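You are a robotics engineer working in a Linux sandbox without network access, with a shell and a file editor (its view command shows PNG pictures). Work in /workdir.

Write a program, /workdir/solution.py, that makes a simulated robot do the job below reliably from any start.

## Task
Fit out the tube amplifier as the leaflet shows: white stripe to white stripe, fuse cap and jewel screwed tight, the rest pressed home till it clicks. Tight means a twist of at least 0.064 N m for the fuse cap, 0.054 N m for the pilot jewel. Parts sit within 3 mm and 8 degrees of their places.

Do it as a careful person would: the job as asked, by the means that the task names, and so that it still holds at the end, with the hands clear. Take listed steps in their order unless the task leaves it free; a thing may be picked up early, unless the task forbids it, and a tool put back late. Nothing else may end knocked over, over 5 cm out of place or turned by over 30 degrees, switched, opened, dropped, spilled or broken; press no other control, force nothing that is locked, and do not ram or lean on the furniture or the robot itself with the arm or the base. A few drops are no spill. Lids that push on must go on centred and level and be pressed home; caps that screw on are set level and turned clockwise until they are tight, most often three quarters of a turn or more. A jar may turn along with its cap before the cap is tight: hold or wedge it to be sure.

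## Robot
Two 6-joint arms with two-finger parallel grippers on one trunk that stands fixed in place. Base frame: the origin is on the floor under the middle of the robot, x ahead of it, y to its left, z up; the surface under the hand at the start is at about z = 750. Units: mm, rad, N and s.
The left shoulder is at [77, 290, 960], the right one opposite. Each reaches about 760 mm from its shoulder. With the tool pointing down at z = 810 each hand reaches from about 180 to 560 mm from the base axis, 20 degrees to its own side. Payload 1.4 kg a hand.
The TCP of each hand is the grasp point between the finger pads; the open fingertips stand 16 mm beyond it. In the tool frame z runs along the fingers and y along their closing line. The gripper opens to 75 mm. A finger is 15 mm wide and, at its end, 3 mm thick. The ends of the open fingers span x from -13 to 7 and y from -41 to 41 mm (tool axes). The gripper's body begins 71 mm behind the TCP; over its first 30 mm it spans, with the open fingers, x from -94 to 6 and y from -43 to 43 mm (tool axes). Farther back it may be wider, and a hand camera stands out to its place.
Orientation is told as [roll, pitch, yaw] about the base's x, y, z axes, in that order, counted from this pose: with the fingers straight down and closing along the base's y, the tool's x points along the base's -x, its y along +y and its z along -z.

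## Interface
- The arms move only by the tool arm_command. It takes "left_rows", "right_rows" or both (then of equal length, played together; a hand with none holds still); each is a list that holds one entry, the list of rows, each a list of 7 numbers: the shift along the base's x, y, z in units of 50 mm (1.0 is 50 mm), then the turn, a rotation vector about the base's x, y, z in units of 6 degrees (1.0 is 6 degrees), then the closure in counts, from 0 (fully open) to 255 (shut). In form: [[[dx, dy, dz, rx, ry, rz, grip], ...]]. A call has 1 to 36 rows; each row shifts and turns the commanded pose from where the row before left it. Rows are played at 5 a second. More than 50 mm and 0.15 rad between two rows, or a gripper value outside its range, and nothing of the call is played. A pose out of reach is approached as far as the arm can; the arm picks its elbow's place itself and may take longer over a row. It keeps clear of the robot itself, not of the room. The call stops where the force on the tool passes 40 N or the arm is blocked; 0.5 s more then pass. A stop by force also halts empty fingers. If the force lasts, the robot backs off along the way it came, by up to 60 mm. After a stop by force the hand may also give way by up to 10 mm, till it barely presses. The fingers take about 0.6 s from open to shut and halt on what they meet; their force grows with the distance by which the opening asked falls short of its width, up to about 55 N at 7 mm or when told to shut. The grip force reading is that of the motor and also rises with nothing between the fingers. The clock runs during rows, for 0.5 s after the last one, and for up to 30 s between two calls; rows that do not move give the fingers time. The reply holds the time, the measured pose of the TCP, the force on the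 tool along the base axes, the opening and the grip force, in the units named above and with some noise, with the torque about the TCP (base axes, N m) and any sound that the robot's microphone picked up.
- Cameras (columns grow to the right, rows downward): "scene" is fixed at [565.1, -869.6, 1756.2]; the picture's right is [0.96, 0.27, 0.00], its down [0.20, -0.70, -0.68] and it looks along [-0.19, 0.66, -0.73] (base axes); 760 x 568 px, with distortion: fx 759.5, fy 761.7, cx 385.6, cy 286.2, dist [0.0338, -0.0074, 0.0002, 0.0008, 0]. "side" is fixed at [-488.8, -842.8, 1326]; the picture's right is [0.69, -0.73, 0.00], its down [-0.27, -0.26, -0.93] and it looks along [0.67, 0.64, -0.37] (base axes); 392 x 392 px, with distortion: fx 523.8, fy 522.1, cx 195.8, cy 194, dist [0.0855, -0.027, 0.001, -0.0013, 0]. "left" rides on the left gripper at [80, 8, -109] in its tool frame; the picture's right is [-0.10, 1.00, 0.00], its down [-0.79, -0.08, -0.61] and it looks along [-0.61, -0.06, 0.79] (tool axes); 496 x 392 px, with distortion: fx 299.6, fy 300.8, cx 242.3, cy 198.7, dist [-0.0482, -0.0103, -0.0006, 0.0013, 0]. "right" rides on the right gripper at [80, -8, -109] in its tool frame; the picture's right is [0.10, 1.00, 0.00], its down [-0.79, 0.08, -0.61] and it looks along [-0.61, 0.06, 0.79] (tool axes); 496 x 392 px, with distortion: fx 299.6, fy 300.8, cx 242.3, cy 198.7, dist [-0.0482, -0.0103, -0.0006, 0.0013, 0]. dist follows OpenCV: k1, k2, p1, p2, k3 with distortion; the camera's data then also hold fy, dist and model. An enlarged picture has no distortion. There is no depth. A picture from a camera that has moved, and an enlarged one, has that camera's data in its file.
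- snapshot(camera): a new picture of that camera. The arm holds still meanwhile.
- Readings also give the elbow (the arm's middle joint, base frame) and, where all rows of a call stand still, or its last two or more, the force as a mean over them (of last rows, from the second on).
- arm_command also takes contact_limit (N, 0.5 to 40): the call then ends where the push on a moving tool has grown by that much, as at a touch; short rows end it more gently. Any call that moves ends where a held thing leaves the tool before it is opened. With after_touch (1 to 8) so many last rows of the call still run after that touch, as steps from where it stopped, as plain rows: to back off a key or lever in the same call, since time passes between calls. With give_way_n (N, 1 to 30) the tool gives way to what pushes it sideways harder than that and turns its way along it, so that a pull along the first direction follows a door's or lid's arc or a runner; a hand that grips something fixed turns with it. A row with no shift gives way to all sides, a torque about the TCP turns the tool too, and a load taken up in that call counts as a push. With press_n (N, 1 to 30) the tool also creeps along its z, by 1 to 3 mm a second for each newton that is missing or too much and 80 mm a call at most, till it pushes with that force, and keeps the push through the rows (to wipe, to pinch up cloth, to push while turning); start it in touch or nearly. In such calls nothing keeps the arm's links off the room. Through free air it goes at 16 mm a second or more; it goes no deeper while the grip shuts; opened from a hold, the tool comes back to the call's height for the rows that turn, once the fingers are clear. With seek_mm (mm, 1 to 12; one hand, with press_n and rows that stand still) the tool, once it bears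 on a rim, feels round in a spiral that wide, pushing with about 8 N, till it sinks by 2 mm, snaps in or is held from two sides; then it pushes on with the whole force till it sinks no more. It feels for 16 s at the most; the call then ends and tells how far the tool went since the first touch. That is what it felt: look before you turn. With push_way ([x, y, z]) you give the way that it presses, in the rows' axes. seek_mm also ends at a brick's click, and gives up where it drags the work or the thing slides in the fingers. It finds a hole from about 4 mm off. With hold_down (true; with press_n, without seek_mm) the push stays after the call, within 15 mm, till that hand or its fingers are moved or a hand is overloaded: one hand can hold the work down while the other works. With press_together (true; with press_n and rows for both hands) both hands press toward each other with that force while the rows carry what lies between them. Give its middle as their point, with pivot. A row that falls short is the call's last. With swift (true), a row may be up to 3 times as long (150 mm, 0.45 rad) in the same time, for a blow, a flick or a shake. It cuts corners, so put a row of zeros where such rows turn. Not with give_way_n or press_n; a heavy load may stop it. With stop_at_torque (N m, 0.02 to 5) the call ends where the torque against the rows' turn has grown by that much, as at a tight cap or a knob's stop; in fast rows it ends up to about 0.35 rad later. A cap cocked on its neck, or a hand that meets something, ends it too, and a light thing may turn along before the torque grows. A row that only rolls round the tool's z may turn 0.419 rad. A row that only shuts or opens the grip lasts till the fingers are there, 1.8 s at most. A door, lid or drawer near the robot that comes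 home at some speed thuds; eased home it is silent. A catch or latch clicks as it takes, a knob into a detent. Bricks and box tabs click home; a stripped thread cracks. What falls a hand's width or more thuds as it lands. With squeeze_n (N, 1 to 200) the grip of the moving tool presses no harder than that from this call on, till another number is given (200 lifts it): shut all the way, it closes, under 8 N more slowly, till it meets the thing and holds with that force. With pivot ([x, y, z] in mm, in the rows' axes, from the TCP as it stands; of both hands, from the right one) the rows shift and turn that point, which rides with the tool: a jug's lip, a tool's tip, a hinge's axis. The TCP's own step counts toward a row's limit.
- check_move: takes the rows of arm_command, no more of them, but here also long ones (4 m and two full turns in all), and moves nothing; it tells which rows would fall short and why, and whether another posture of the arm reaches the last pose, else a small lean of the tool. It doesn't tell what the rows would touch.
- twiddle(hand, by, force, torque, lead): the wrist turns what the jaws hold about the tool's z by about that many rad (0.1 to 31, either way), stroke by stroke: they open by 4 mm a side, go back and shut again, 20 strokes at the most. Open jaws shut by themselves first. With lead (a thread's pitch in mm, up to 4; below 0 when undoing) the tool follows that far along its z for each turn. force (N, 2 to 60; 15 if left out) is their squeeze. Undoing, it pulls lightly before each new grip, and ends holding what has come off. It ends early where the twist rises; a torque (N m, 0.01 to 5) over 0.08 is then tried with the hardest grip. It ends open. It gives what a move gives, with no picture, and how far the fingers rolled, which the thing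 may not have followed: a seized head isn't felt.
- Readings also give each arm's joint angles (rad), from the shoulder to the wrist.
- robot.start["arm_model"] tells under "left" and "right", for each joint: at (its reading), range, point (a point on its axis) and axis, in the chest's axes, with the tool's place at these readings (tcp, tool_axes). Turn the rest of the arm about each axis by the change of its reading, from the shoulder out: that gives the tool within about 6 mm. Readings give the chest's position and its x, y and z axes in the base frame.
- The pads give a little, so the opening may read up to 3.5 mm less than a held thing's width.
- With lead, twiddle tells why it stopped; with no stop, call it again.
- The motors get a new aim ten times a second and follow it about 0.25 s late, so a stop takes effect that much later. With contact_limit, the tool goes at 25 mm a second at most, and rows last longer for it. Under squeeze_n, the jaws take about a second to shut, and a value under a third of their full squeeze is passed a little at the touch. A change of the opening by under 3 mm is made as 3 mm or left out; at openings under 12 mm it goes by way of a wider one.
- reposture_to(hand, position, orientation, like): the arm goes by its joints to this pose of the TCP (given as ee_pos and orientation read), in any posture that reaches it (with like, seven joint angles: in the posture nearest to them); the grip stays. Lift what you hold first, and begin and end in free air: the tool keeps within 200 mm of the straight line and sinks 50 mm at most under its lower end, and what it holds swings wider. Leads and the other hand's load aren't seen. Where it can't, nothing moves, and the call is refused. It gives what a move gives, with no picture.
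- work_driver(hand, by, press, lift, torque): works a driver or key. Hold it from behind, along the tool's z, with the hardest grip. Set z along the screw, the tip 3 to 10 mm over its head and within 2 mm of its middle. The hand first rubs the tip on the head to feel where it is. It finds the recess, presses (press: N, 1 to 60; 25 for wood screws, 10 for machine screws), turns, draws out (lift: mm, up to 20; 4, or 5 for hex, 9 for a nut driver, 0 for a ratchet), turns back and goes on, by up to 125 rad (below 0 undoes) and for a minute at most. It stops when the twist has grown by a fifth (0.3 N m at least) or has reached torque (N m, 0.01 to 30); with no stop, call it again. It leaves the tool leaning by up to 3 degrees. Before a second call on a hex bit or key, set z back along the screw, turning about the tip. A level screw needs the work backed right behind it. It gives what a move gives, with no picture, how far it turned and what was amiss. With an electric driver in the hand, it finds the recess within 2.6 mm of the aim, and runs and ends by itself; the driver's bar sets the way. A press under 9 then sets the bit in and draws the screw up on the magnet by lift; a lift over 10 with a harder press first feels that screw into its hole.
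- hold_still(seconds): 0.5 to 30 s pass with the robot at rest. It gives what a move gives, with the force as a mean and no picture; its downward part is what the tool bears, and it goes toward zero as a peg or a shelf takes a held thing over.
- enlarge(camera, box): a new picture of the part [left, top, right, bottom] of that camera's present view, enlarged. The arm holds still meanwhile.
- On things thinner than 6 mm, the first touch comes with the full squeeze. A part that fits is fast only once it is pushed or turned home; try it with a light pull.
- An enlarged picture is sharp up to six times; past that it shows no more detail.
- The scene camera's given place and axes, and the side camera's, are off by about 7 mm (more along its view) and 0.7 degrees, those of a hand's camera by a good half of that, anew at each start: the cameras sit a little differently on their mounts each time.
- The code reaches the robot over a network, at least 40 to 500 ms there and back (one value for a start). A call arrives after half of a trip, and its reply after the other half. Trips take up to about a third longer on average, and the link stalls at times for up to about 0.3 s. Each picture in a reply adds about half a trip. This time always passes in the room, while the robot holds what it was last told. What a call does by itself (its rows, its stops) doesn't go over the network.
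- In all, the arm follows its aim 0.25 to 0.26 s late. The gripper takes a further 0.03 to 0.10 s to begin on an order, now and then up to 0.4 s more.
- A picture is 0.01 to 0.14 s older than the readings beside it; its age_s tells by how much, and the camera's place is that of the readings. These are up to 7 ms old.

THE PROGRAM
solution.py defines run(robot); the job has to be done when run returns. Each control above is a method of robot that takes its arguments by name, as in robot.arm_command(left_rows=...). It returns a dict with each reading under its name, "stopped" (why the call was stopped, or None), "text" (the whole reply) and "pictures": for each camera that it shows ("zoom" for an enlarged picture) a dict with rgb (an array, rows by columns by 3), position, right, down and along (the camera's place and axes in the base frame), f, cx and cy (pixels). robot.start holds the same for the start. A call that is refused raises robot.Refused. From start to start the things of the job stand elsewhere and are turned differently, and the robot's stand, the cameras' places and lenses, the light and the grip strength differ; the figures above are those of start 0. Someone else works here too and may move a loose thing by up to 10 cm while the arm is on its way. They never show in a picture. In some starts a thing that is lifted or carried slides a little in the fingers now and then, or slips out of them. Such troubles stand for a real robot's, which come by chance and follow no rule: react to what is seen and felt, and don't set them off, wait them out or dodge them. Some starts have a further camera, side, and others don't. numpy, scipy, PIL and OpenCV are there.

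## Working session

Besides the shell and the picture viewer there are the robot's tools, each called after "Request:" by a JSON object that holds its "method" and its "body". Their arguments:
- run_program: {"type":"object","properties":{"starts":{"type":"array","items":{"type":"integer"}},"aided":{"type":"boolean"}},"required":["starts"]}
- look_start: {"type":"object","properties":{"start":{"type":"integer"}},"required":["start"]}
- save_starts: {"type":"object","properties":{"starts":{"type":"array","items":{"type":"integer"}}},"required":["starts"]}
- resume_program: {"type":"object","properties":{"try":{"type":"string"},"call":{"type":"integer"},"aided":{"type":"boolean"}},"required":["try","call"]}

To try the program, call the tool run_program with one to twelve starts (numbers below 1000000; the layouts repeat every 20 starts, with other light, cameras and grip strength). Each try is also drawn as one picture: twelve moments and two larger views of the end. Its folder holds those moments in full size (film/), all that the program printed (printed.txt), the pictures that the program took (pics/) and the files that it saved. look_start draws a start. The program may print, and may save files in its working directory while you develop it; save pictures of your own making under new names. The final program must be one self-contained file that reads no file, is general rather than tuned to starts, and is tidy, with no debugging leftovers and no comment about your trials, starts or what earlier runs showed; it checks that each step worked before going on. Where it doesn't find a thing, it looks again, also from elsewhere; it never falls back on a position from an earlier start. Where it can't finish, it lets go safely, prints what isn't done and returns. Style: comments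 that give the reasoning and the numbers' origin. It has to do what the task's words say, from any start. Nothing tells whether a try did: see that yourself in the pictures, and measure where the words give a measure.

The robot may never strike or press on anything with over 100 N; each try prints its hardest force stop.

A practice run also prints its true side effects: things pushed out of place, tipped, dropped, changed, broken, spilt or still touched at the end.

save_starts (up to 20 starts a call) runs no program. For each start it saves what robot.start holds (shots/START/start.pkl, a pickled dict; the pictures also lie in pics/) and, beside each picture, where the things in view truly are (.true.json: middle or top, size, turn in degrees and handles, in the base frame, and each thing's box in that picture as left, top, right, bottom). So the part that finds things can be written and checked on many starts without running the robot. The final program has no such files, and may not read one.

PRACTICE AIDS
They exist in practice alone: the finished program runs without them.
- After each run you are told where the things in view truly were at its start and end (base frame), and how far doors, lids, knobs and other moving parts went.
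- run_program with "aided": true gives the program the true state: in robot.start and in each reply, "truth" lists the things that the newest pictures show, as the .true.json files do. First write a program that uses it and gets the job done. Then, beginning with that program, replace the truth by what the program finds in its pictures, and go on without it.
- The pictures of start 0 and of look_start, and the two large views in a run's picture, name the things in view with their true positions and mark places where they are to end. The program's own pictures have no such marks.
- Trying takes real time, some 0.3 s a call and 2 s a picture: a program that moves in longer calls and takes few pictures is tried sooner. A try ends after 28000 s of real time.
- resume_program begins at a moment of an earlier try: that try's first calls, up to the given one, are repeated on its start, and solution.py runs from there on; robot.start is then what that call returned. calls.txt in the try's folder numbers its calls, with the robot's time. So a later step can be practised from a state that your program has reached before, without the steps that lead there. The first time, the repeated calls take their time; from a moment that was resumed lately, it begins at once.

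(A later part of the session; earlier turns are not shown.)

View /workdir/tmp/a.png

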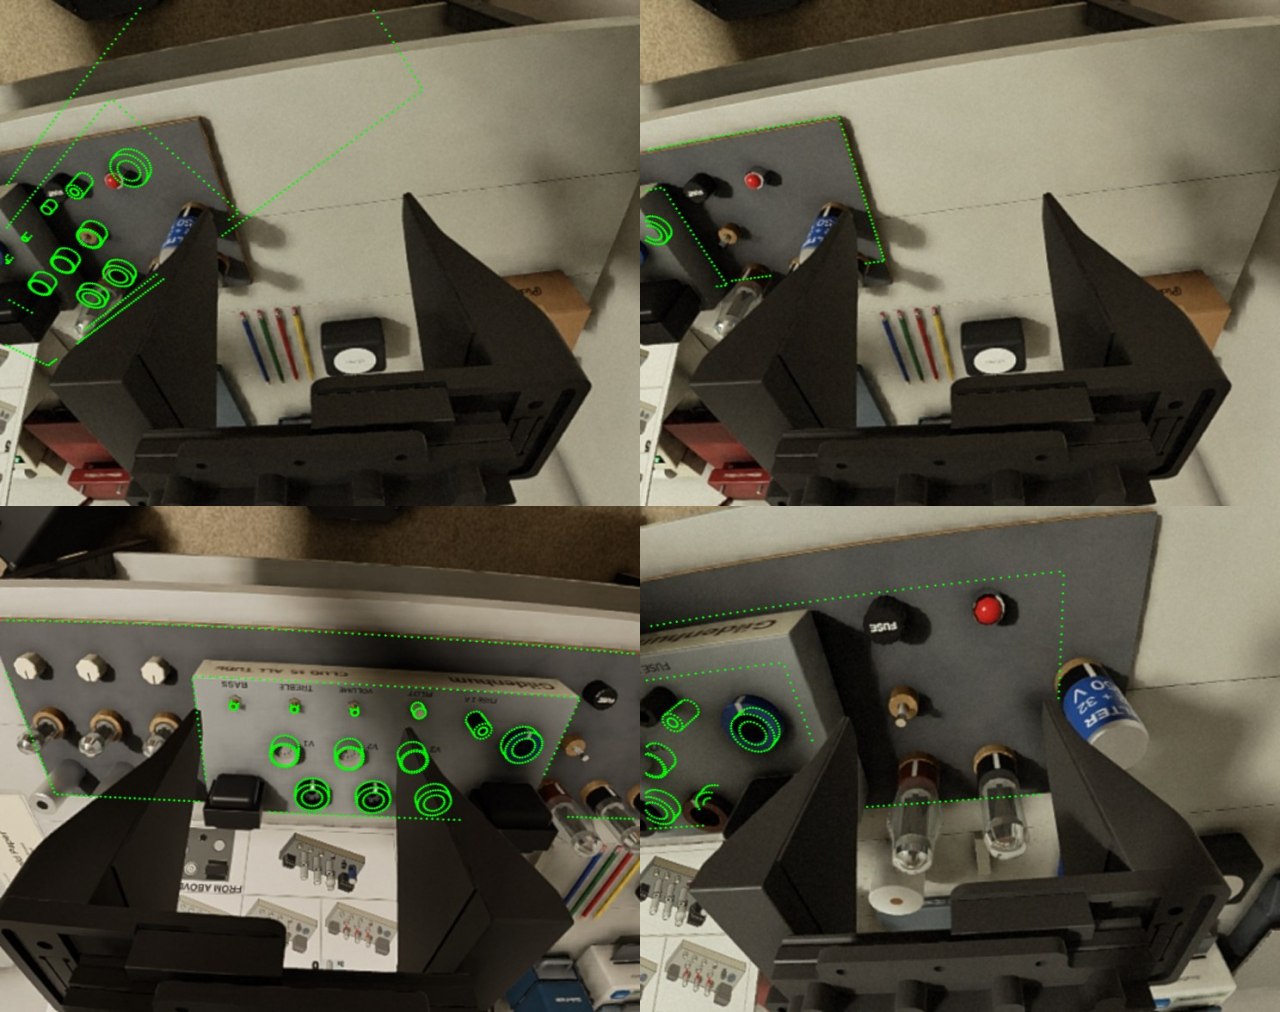

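```bash
cd /workdir && ls && wc -l src/* && cat build.sh && cat src/1_geometry.py src/2_model.py
```

```text
ba0.py
build.sh
calls.py
dev.py
devlib.py
exp.py
exp_parts.py
fing.py
fric.py
kin.py
lib.py
logs.py
mont.py
off1.py
off2.py
ph.sh
pics
relook.py
runs
rz.py
shots
shp.py
solution.py
src
start0
stiff.py
stiff2.py
stiff3.py
summ.py
survey.py
sv.py
t.py
t2.py
tmp
views.py
   58 src/1_geometry.py
  197 src/2_model.py
  161 src/3_vision.py
  100 src/4_arm.py
   95 src/5_bench.py
  175 src/6_hand.py
  118 src/7_find.py
  353 src/8_job.py
  107 src/9_run.py
 1364 total
#!/bin/bash
# ./build.sh exp.py -> dev build ; ./build.sh -> final build
cd /workdir
if [ -n "$1" ]; then cat src/*.py dev.py "$@" > solution.py; else cat src/*.py > solution.py; fi
python3 -c "import ast;ast.parse(open('/workdir/solution.py').read())"
"""Fit out the Club 15 tube amplifier in the order of its leaflet."""
from dataclasses import dataclass, field

import cv2
import numpy as np
from scipy.ndimage import maximum_filter1d
from scipy.spatial.transform import Rotation

# ---------------------------------------------------------------------------------------------
# Poses are 4 x 4 matrices. A small change is six numbers: a shift (mm) and a turn (rad).
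# ---------------------------------------------------------------------------------------------
UP = np.array([0.0, 0.0, 1.0])
FINGERS_DOWN = np.diag([-1.0, 1.0, -1.0])   # the tool's axes at roll, pitch and yaw zero
inv = np.linalg.inv
norm = np.linalg.norm


def turn(vector):
    return Rotation.from_rotvec(vector).as_matrix()


def pose(position=(0, 0, 0), axes=np.eye(3)):
    matrix = np.eye(4)
    matrix[:3, :3], matrix[:3, 3] = axes, position
    return matrix


def moved(matrix, step):
    """The pose shifted, and turned about its own origin; the step is in the parent's axes."""
    return pose(matrix[:3, 3] + step[:3], turn(step[3:]) @ matrix[:3, :3])


def raised(matrix, height):
    return pose(height * UP) @ matrix


def change(start, end):
    """The step for which moved(start, step) is end."""
    spin = Rotation.from_matrix(end[:3, :3] @ start[:3, :3].T).as_rotvec()
    return np.r_[end[:3, 3] - start[:3, 3], spin]


def carry(matrix, points):
    return np.asarray(points, float) @ matrix[:3, :3].T + matrix[:3, 3]


def spread(shift, spin):
    """A covariance from standard deviations in mm and degrees (one number or three each)."""
    return np.diag(np.r_[np.broadcast_to(shift, 3), np.radians(np.broadcast_to(spin, 3))] ** 2)


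def unit(vectors):
    return vectors / np.maximum(norm(vectors, axis=-1, keepdims=True), 1e-9)


class Trouble(Exception):
    """A step did not work, and the reason."""


# ---------------------------------------------------------------------------------------------
# What the things look like, in mm, measured with the cameras. Only shapes stand here: where
# the chassis and the parts are is found anew in the pictures. The chassis frame has its origin
# under the middle of the chassis, x toward its back, y toward the fuse end and z up.
# ---------------------------------------------------------------------------------------------
@dataclass
class Shape:
    """A round thing that stands on z = 0."""
    drums: list                                  # (radius, foot, top): its solid body
    rims: list                                   # (radius, height): circles that show as edges
    walls: list = field(default_factory=list)    # (radius, foot, top): sides that show as edges
    glass: list = field(default_factory=list)    # drums that take up room but hide nothing
    mark: tuple = None                           # (x, z, 1) of a white stripe, (x, z, -1) of a pointer

    @property
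    def height(self):
        return max(top for _, _, top in self.drums + self.glass)

    @property
    def radius(self):
        return max(radius for radius, _, _ in self.drums + self.glass)

    def __add__(self, other):
        return Shape(self.drums + other.drums, self.rims + other.rims, self.walls + other.walls,
                     self.glass + other.glass, self.mark)


def post(radius, height, bore=None, mark=None):
    rims = [(radius, 0), (radius, height)] + ([(bore, height)] if bore else [])
    return Shape([(radius, 0, height)], rims, [(radius, 0, height)], mark=mark)


@dataclass(eq=False)
class Thing:
    shape: Shape
    pose: np.ndarray
    kind: "Kind" = None


DECK = 45.0                                      # the height of the chassis' top
OCTAL, NOVAL = post(16.85, 10, 10.4, (-13.6, 10, 1)), post(12.8, 14, 11.35)
FUSE_HOLDER, LAMP = post(7.4, 22, 3.7), post(5.0, 11)
SHAFT = Shape([(3, 0, 12), (6, 0, 2)], [(2.9, 11.6)], [(2.95, 2, 11.6)])
SOCKETS = {name: Thing(shape, pose((x, y, DECK))) for name, shape, x, y in (
    ("fuse holder", FUSE_HOLDER, -48, 80), ("pilot lamp", LAMP, -56, 26),
    ("volume", SHAFT, -54, -30), ("treble", SHAFT, -54, -82), ("bass", SHAFT, -54, -134),
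    ("V1", NOVAL, -8, -90), ("V2", NOVAL, -8, -30), ("V3", NOVAL, -8, 30),
    ("outer black socket", OCTAL, 44, -62), ("inner black socket", OCTAL, 44, 0),
    ("brown socket", OCTAL, 44, 62), ("blue socket", OCTAL, -26, 130))}
# The chassis and its two transformers, as lowest and highest corner.
BLOCKS = np.array([[(-75, -170, 0), (75, 170, DECK)],
                   [(6, 96, DECK), (68, 162, 106)],
                   [(13, -160, DECK), (66, -108, 92)]], float)
DECK_CORNERS = [(-74.8, -169.7, DECK), (74.7, -169.7, DECK), (74.7, 169.6, DECK), (-74.8, 169.6, DECK)]
BOARD_CORNERS = [(-104.3, -374.2, 0), (104, -374.2, 0), (104, 374.2, 0), (-104.3, 374.2, 0)]


@dataclass(eq=False)
class Kind:
    """A kind of part and how it is handled. Heights on the chassis are those of its foot."""
    name: str
    shape: Shape
    ring: Shape                # the wooden ring that it stands in on the board, if any
    tips: float                # how far above its foot the fingertips end
    mouth: float               # its height over the deck when it meets its socket's rim
    seat: float                # its height over the deck when it is home
    paint: list                # (radius, height, lightness, redness): circles of a telling colour
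    fixing: str = "click"      # "click", "thread" or "loose"

    @property
    def standing(self):
        return self.shape + self.ring if self.ring else self.shape


def octal(radius, drums, rims, walls=(), glass=()):
    """A part on an eight-pin base of this radius."""
    return Shape([(radius, 10, 28), *drums], [(radius, 10), (radius, 28), *rims],
                 [(radius, 10, 28), *walls], [(10, 0, 10), *glass], (-radius - 0.2, 19, 1))


# Of the glass tubes, the mica discs inside show best. Colours are logarithms of ratios, counted
# from the board's grey, so that they hold in any light.
FUSE = Kind("fuse", Shape([(3.15, 0, 32)], [(3.15, 0.3), (3.15, 6.8), (3.15, 25.6), (3.15, 32.1)],
                          [(3.1, 0, 6.5), (2.95, 7, 25), (3.1, 25.5, 32)]),
            post(10, 12.7), 24, 22, 1.3, [(8, 12.7, 0.3, 0.6)], "loose")
FUSE_CAP = Kind("fuse cap", Shape([(11.7, 0, 20.2), (10.7, 0, 21.3)], [(11.7, 0.5), (11.65, 20.2), (10.7, 21.4)],
                                  [(11.8, 0, 20)]), None, 7, 22, 15.7, [(9.5, 21.3, -1.05, 0.1)], "thread")
JEWEL = Kind("jewel", Shape([(9.3, 0, 13.8), (8.3, 0, 15), (6, 15, 19)], [(9.5, 0.2), (9.3, 13.8), (8.3, 15.2)],
                            [(9.5, 0, 14)]), None, 4, 11, 0.2, [(3, 19, -0.3, 1.6)], "thread")
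KNOB = Kind("knob", Shape([(10.6, 0, 17)], [(10.65, 0.6), (10.55, 16.95)], [(10.7, 0, 16)], mark=(7.3, 17, -1)),
            None, 4, 12, 2.4, [(6, 17, 0.75, 0.1)])
PREAMP = Kind("preamp tube", Shape([(9.2, 13.8, 50)], [(10.45, 5.7), (9.25, 13.8), (9.3, 36.5)],
                                   [(10.9, 6, 45)], [(10.9, 0, 57)]),
              post(16, 12.8), 28, 9, 2.7, [(14, 12.8, 0.3, 0.55)])
SHIELD = Kind("shield", Shape([(14.7, 0, 62.2), (13.6, 0, 63.2)], [(14.8, 0), (14.7, 62.2), (13.6, 63.2), (6, 63.2)],
                              [(14.75, 0, 62)]), None, 36, 14, 0.7, [(10, 63.2, 0.4, 0.1), (3, 63.2, -1.1, 0.2)])
POWER = Kind("power tube", octal(16, [(11.9, 35.5, 84)], [(12.8, 35.2), (12, 70.8)], glass=[(15, 28, 92)]),
             post(17, 10), 50, 10, 0.3, [(16, 19, -1.5, 0.25)])
RECTIFIER = Kind("rectifier", octal(16, [(11.8, 37.5, 92)], [(11.9, 37.4), (11.85, 79.9)], glass=[(19.5, 28, 100)]),
                 post(17, 10), 55, 10, 0.3, [(16, 19, -1.35, 1.05)])
CAN = Kind("filter can", octal(17.45, [(17.7, 28, 77), (15.9, 77, 80)], [(17.75, 77), (15.95, 80)], [(17.7, 28, 77)]),
           post(17, 10), 50, 10, 0.3, [(17.7, 45, -0.05, -1.0)])

LEAFLET = [(FUSE, "fuse holder"), (FUSE_CAP, "fuse holder"), (JEWEL, "pilot lamp"),
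           (KNOB, "volume"), (KNOB, "treble"), (KNOB, "bass"),
           (PREAMP, "V1"), (PREAMP, "V2"), (PREAMP, "V3"), (SHIELD, "V1"), (SHIELD, "V2"), (SHIELD, "V3"),
           (POWER, "outer black socket"), (POWER, "inner black socket"),
           (CAN, "blue socket"), (RECTIFIER, "brown socket")]

# One finger in the tool frame, y counted outward from its pad: its slanted far edge and the
# outer side of its straight near edge. These two lines are its outline for the hand camera.
FINGER_FAR = np.array([(5, -0.3, 16), (-5.15, -0.3, 16), (-19.9, 0, 0), (-39.8, 1.5, -22), (-50.5, 2.3, -33)])
FINGER_NEAR = np.array([(6, 3, 15), (6.2, 4.7, 5), (5.5, 7.4, -8), (6.3, 13.4, -25), (5.7, 21.1, -42)])
FINGER_ROOT = np.array([(6, 29, -58), (6, 0, -58), (-94, 2, -58)])
TIP = 16.0                                       # the fingertips' reach beyond the TCP


def circle(radius, height):
    """Points on a level circle, and the circle's direction at each."""
    angle = np.linspace(0, 2 * np.pi, int(max(16, 2.5 * radius)), endpoint=False)
    out = np.c_[np.cos(angle), np.sin(angle), 0 * angle]
    return radius * out + height * UP, np.cross(UP, out)


def line(corners, pitch):
    """Points along a chain of straight lines, and the direction at each."""
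    points, ways = [], []
    for start, end in zip(np.array(corners[:-1], float), np.array(corners[1:], float)):
        count = max(2, int(norm(end - start) / pitch))
        points.append(start + np.outer((np.arange(count) + 0.5) / count, end - start))
        ways.append(np.tile(unit(end - start), (count, 1)))
    return np.vstack(points), np.vstack(ways)


def joined(edges):
    return tuple(np.vstack([np.zeros((0, 3))] + [edge[k] for edge in edges]) for k in (0, 1))


def outline(thing, eye):
    """The edges that a round thing could show to an eye, hidden ones included."""
    edges = [circle(*rim) for rim in thing.shape.rims]
    x, y, _ = carry(inv(thing.pose), eye)
    for radius, foot, top in thing.shape.walls:
        if np.hypot(x, y) > 2.5 * radius:        # from right above, a wall has no outline
            for side in (1, -1):
                angle = np.arctan2(y, x) + side * np.arccos(radius / np.hypot(x, y))
                rim = radius * np.array([np.cos(angle), np.sin(angle), 0])
                edges.append(line([rim + foot * UP, rim + top * UP], 2.5))
    points, ways = joined(edges)
    return carry(thing.pose, points), ways @ thing.pose[:3, :3].T


def hidden(points, eye, things, blocks=()):
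    """Which points lie behind one of the things or blocks. Solids count 0.3 mm smaller, so
    that they don't hide their own edges."""
    covered = np.zeros(len(points), bool)
    for thing in things:
        back = inv(thing.pose)
        start = carry(back, points)
        ray = carry(back, eye) - start + 1e-9
        square, along = (ray[:, :2] ** 2).sum(1), (start[:, :2] * ray[:, :2]).sum(1)
        for radius, foot, top in thing.shape.drums:
            root = along ** 2 - square * ((start[:, :2] ** 2).sum(1) - (radius - 0.3) ** 2)
            half = np.sqrt(np.maximum(root, 0))
            ends = (np.array([[foot + 0.3], [top - 0.3]]) - start[:, 2]) / ray[:, 2]
            enter = np.maximum.reduce([(-along - half) / square, ends.min(0), 0 * half])
            leave = np.minimum.reduce([(-along + half) / square, ends.max(0), 0 * half + 1])
            covered |= leave > enter
    for low, high in blocks:
        ends = (np.array([low + 0.4, high - 0.4])[:, None] - points) / (eye - points + 1e-9)
        covered |= ends.max(0).min(1) > np.maximum(ends.min(0).max(1), 0)
    return covered


def fingers(points, opening):
    """A finger's points placed on both fingers."""
    return [(points + (0, opening / 2, 0)) * (1, side, 1) for side in (1, -1)]


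def gripper(opening):
    """Points on the surface of the gripper and its camera, in the tool frame."""
    levels = np.arange(TIP, -59, -4)
    far = np.interp(-levels, (-16, 0, 22, 35, 58), (-5, -20, -40, -58, -86))
    thick = np.interp(-levels, (-16, 8, 25, 58), (3, 7.4, 13.4, 29))
    finger = joined([line([(6, 0, z), (6, y, z), (x, 2, z), (6, 0, z)], 5) for x, y, z in zip(far, thick, levels)])[0]
    wide = max(43, opening / 2 + 29)
    body = [line([(6, wide, z), (-94, wide, z), (-94, -wide, z), (6, -wide, z), (6, wide, z)], 10)[0]
            for z in (-60, -80, -100)]
    camera = np.array(np.meshgrid(*[(-25, -8, 8, 25)] * 3)).reshape(3, -1).T + (80, 0, -115)
    return np.vstack([*fingers(finger, opening), *body, camera])


def surface(thing):
    return carry(thing.pose, np.vstack([circle(radius, height)[0]
                                        for radius, foot, top in thing.shape.drums + thing.shape.glass
                                        for height in np.linspace(foot, top, 2 + int((top - foot) / 15))]))
```

```bash
cd /workdir && cat src/3_vision.py src/4_arm.py
```

```text
# ---------------------------------------------------------------------------------------------
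# Fitting a model's edges to pictures
# ---------------------------------------------------------------------------------------------
class Picture:
    BINS = 8                                     # directions that edges are sorted into

    def __init__(self, shot):
        self.rgb = shot["rgb"].astype(np.float32)
        # The square root evens out the contrast of edges in light and in shadow.
        self.tone = cv2.GaussianBlur(np.sqrt(self.rgb + 4), (0, 0), 0.7)
        self.focal = np.array([shot["f"], shot.get("fy", shot["f"])])
        self.centre = np.array([shot["cx"], shot["cy"]])
        self.dist = shot.get("dist", np.zeros(5))
        self.size = np.array(self.rgb.shape[1::-1])
        axes = Rotation.from_matrix(np.array([shot["right"], shot["down"], shot["along"]]).T)
        self.told = pose(shot["position"], axes.as_matrix())
        self.covered = np.zeros(self.rgb.shape[:2], np.uint8)    # by the gripper
        self._distances = None

    def project(self, points):
        """Pixels of points given in the camera's frame."""
        depth = np.maximum(points[..., 2], 5.0)
        x, y = points[..., 0] / depth, points[..., 1] / depth
        square = np.minimum(x * x + y * y, 1.5)  # farther out, the lens formula folds back
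        k1, k2, p1, p2, k3 = self.dist
        radial = 1 + square * (k1 + square * (k2 + square * k3))
        bent = np.stack([x * radial + 2 * p1 * x * y + p2 * (square + 2 * x * x),
                         y * radial + p1 * (square + 2 * y * y) + 2 * p2 * x * y], -1)
        return bent * self.focal + self.centre

    def cover(self, points):
        """Marks the hull of these points, and 2 mm around it, as hidden by the gripper."""
        hull = cv2.convexHull(np.rint(self.project(points)).astype(np.int32))
        cv2.fillConvexPoly(self.covered, hull, 1)
        cv2.polylines(self.covered, [hull], True, 1, int(4 * self.focal[0] / points[:, 2].max()))

    def shows(self, pixels, border=4):
        return ((pixels >= border) & (pixels < self.size - border - 1)).all(-1)

    def clear(self, pixels):
        return self.shows(pixels) & (self.at(self.covered, pixels) == 0)

    def at(self, layer, pixels):
        index = np.clip(np.rint(pixels).astype(int), 0, self.size - 1)
        return layer[index[..., 1], index[..., 0]]

    def edge_distance(self, pixels, ways):
        """How far each pixel is from an edge that runs its way."""
        if self._distances is None:
            slopes = [cv2.Sobel(self.tone, cv2.CV_32F, dx, 1 - dx) for dx in (1, 0)]
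            best = np.hypot(*slopes).argmax(2)[..., None]
            dx, dy = (np.take_along_axis(slope, best, 2)[..., 0] for slope in slopes)
            edges = cv2.Canny((100 * dx).astype(np.int16), (100 * dy).astype(np.int16),
                              120, 240, L2gradient=True) > 0
            runs = np.arctan2(dx, -dy) * self.BINS / np.pi
            self._distances = np.stack([cv2.distanceTransform(
                (~edges | (abs((runs - k + 4) % self.BINS - 4) > 1)).astype(np.uint8), cv2.DIST_L2, 3)
                for k in range(self.BINS)], -1)
        bins = np.rint(np.arctan2(ways[..., 1], ways[..., 0]) * self.BINS / np.pi).astype(int) % self.BINS
        index = np.clip(np.rint(pixels).astype(int), 0, self.size - 1)
        return np.where(self.shows(pixels), self._distances[index[..., 1], index[..., 0], bins], 99)

    def edge_across(self, pixels, normals, reach):
        """The offset along each normal to the likeliest edge within reach, and its contrast."""
        steps = np.arange(-reach - 1, reach + 1.01, 0.5)
        profile = 0
        for beside in (-1, 0, 1):
            spots = (pixels + beside * normals[:, ::-1] * (1, -1))[:, None] + steps[:, None] * normals[:, None]
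            profile = profile + cv2.remap(self.tone, spots.astype(np.float32), None, cv2.INTER_CUBIC,
                                          borderMode=cv2.BORDER_REPLICATE) / 3
        slope = norm(profile[:, 2:] - profile[:, :-2], axis=2)
        before, here, after, steps = slope[:, :-2], slope[:, 1:-1], slope[:, 2:], steps[2:-2]
        merit = np.where((here > before) & (here >= after), np.minimum(here, 2.0), 0)
        merit *= np.exp(-0.5 * (steps / (0.6 * reach)) ** 2)
        best = np.arange(len(pixels)), merit.argmax(1)
        bend = np.minimum(before[best] - 2 * here[best] + after[best], -1e-6)
        offset = steps[best[1]] + np.clip(0.25 * (before[best] - after[best]) / bend, -0.5, 0.5)
        return offset, np.where(merit[best] > 0, here[best], 0)


@dataclass
class Fit:
    step: np.ndarray           # how the model has to be moved from the guess
    information: np.ndarray    # the inverse covariance that the pictures alone give
    share: float               # the part of the model's edges that the pictures confirm
    count: int                 # how many points of its edges were in view


def mismatch(picture, placings, points, ways, limit):
    """For each placing of the model in the camera's frame, how far its edges lie from those in
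    the picture: 0 on them, 1 at the limit (pixels) or farther."""
    axes, origins = placings[:, :3, :3].transpose(0, 2, 1), placings[:, None, :3, 3]
    pixels = picture.project(points @ axes + origins)
    ahead = picture.project((points + ways) @ axes + origins)
    return np.minimum(picture.edge_distance(pixels, ahead - pixels) / limit, 1).mean(1)


def search(views, guess, covariance):
    """A coarse step for the model. Steps are drawn from what is known of it, and the drawing
    narrows round by round to those that match best."""
    draw = np.random.default_rng(0).multivariate_normal
    mean, width, weight = np.zeros(6), 1.5 * covariance, inv(covariance)
    for limit in (12, 10, 8, 6, 5, 4, 3, 3):
        steps = draw(mean, width, 500, check_valid="ignore")
        placings = np.tile(np.eye(4), (len(steps), 1, 1))
        placings[:, :3, :3], placings[:, :3, 3] = turn(steps[:, 3:]), steps[:, :3]
        cost = 0.002 * ((steps @ weight) * steps).sum(1)
        for picture, points, ways in views:
            thin = slice(None, None, 1 + len(points) // 200)
            cost += mismatch(picture, guess @ placings, points[thin], ways[thin], limit) / len(views)
        best = steps[np.argsort(cost)[:30]]
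        mean, width = best[:10].mean(0), 1.3 * np.cov(best.T) + 0.15 * width
    return mean


def refine(views, guess, covariance, step, reaches):
    """Gauss-Newton steps that pull the model's edges onto those of the pictures."""
    weight = inv(covariance)
    for reach in reaches:
        information, pull, confirmed = np.zeros((6, 6)), np.zeros(6), []
        for picture, points, ways in views:
            arms = points @ turn(step[3:]).T
            spots = arms + step[:3]
            pixels = picture.project(carry(guess, spots))
            slopes = np.stack([picture.project(carry(guess, spots + 0.1 * axis)) - pixels
                               for axis in np.eye(3)], -1) / 0.1
            normals = unit(np.einsum("nij,nj->ni", slopes, ways @ turn(step[3:]).T))[:, ::-1] * (1, -1)
            offset, contrast = picture.edge_across(pixels, normals, reach)
            across = np.einsum("ni,nij->nj", normals, slopes)
            jacobian = np.c_[across, np.cross(arms, across)]
            # Contrast under 0.25 is grain. Edges far from the model's are other things'.
            trust = np.clip((contrast - 0.25) / 0.6, 0, 1) / (1 + (offset / (0.3 * reach)) ** 2)
            information += jacobian.T @ (trust[:, None] * jacobian)
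            pull += jacobian.T @ (trust * offset)
            confirmed += list((contrast > 0.35) & (abs(offset) < 1.0))
        step = step + np.linalg.solve(information + weight, pull - weight @ step)
    return Fit(step, information, float(np.mean(confirmed)), len(confirmed))


def fit(edges_in_view, guess, covariance, coarse=True):
    """Fits a model whose frame is guessed to lie at `guess` in the camera's.

    edges_in_view(placing) lists (picture, points, directions) for a placing of the model. The
    fit starts from the guess and from the coarse search's result, and the better one stands.
    """
    def views_at(step):
        return [view for view in edges_in_view(guess @ moved(np.eye(4), step)) if len(view[1]) >= 6]

    best = Fit(np.zeros(6), np.zeros((6, 6)), 0.0, 0)
    views = views_at(best.step)
    if not views:
        return best
    for step in [best.step] + ([search(views, guess, covariance)] if coarse else []):
        rough = refine(views, guess, covariance, step, (6, 5, 4, 3, 3))
        fine_views = views_at(rough.step)
        if fine_views:
            result = refine(fine_views, guess, covariance, rough.step, (3, 2.5, 2, 2, 2))
            best = max(best, result, key=lambda found: found.share)
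    return best


# ---------------------------------------------------------------------------------------------
# The arm's geometry, and how far it stands from where it reads
# ---------------------------------------------------------------------------------------------
class Linkage:
    """One arm as robot.start describes it. `base` is the robot's base in the working frame."""
    STIFFNESS = 1000.0 * np.array([80, 80, 80, 10, 10, 10])    # N mm per rad, from force against lag

    def __init__(self, start, side, base):
        model = start["arm_model"][side]
        chest = base @ pose(start["chest position"], np.array(start["chest axes"]).T)
        self.joints = [j for j, axis in enumerate(model["axis"]) if any(axis)]
        self.axes = unit(np.array(model["axis"])[self.joints]) @ chest[:3, :3].T
        self.points = carry(chest, model["point"])[self.joints]
        self.rest = np.array(model["at"])[self.joints]
        self.range = np.array(model["range"])[self.joints]
        axes = Rotation.from_matrix(np.array(model["tool_axes"]).T).as_matrix()
        self.tool = chest @ pose(model["tcp"], axes)

    def forward(self, angles):
        """The tool's pose, its change with each joint, and a point on each joint's axis."""
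        chain, axes, points = np.eye(4), [], []
        for axis, point, spin in zip(self.axes, self.points, turn(self.axes * (angles - self.rest)[:, None])):
            axes.append(chain[:3, :3] @ axis)
            points.append(carry(chain, point))
            chain = chain @ pose(point - spin @ point, spin)
        tool = chain @ self.tool
        return tool, np.c_[np.cross(axes, tool[:3, 3] - points), axes].T, np.array(points)

    def solve(self, target, start=None):
        """Joint angles for a pose, and the room (rad) that the tightest joint has left."""
        angles = self.rest if start is None else start
        scale = np.array([1, 1, 1, 200, 200, 200])                   # a hand is 200 mm long
        for _ in range(40):
            tool, jacobian, _ = self.forward(angles)
            miss, jacobian = scale * change(tool, target), scale[:, None] * jacobian
            if norm(miss) < 0.2:
                return angles, min((angles - self.range[:, 0]).min(), (self.range[:, 1] - angles).min())
            step = np.linalg.solve(jacobian.T @ jacobian + 25 * np.eye(6), jacobian.T @ miss)
            angles = angles + step * min(1, 0.4 / abs(step).max())
        return angles, -1.0

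    def pushing(self, target, force, start=None):
        """The command under which the tool stays at the target while it pushes straight down.
        The joints are so soft that it lies about 3 mm lower and 3 mm nearer for each newton;
        a command straight below the target would shove the work sideways."""
        angles = self.solve(target, start)[0]
        tool, jacobian, _ = self.forward(angles)
        return moved(target, change(tool, self.forward(angles - force * jacobian[2] / self.STIFFNESS)[0]))


class PoseError:
    """Learns the step from the tool's pose as read to its pose as seen.

    A Gaussian process: most of the step comes from the joints' zero points and from sag, which
    hold for all postures; the rest changes slowly with posture, or from move to move (play).
    """
    ZERO, SAG = 0.035, 0.02          # rad: the readings are off by 2 to 6 degrees in all
    CHASSIS = np.diag([10, 10, 8, 0, 0, 0.04])    # how far off its first placing may be
    SLOW, SPAN = spread(1.5, 0.4), 0.6           # the part that changes over so many rad
    PLAY = spread(0.5, 0.15)

    def __init__(self, linkage):
        self.linkage = linkage
        self.looks = []              # (angles, causes, step, covariance)
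        self._solved = None

    def causes(self, angles):
        tool, jacobian, points = self.linkage.forward(angles)
        # A joint sags with the lever of the hand's weight about it; 300 mm is a usual lever.
        levers = (np.cross(jacobian[3:].T, (tool[:3, 3] + points[-1]) / 2 - points) @ UP) / 300
        chassis = self.CHASSIS.copy()
        chassis[:3, 5] = chassis[5, 5] * np.cross(UP, tool[:3, 3] - self.linkage.tool[:3, 3])
        return np.c_[self.ZERO * jacobian, self.SAG * jacobian * levers, chassis]

    def shared(self, angles, causes):
        """The covariance between the step at these angles and the step at each look."""
        return np.hstack([np.zeros((6, 0))] + [
            causes @ look[1].T + self.SLOW * np.exp(-0.5 * (norm(angles - look[0]) / self.SPAN) ** 2)
            for look in self.looks])

    def add(self, angles, step, covariance):
        # A look in nearly the same posture replaces the older one.
        self.looks = [look for look in self.looks if norm(look[0] - angles) > 0.05][-59:]
        self.looks.append((angles, self.causes(angles), step, covariance))
        table = np.vstack([self.shared(*look[:2]) for look in self.looks])
        for k, look in enumerate(self.looks):
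            table[6 * k:6 * k + 6, 6 * k:6 * k + 6] += look[3] + self.PLAY
        self._solved = inv(table)

    def predict(self, angles):
        """The step to expect at these joint angles, and its covariance."""
        causes = self.causes(angles)
        covariance = causes @ causes.T + self.SLOW + self.PLAY
        if not self.looks:
            return np.zeros(6), covariance
        shared = self.shared(angles, causes)
        gain = shared @ self._solved
        return gain @ np.concatenate([look[2] for look in self.looks]), covariance - gain @ shared.T
```

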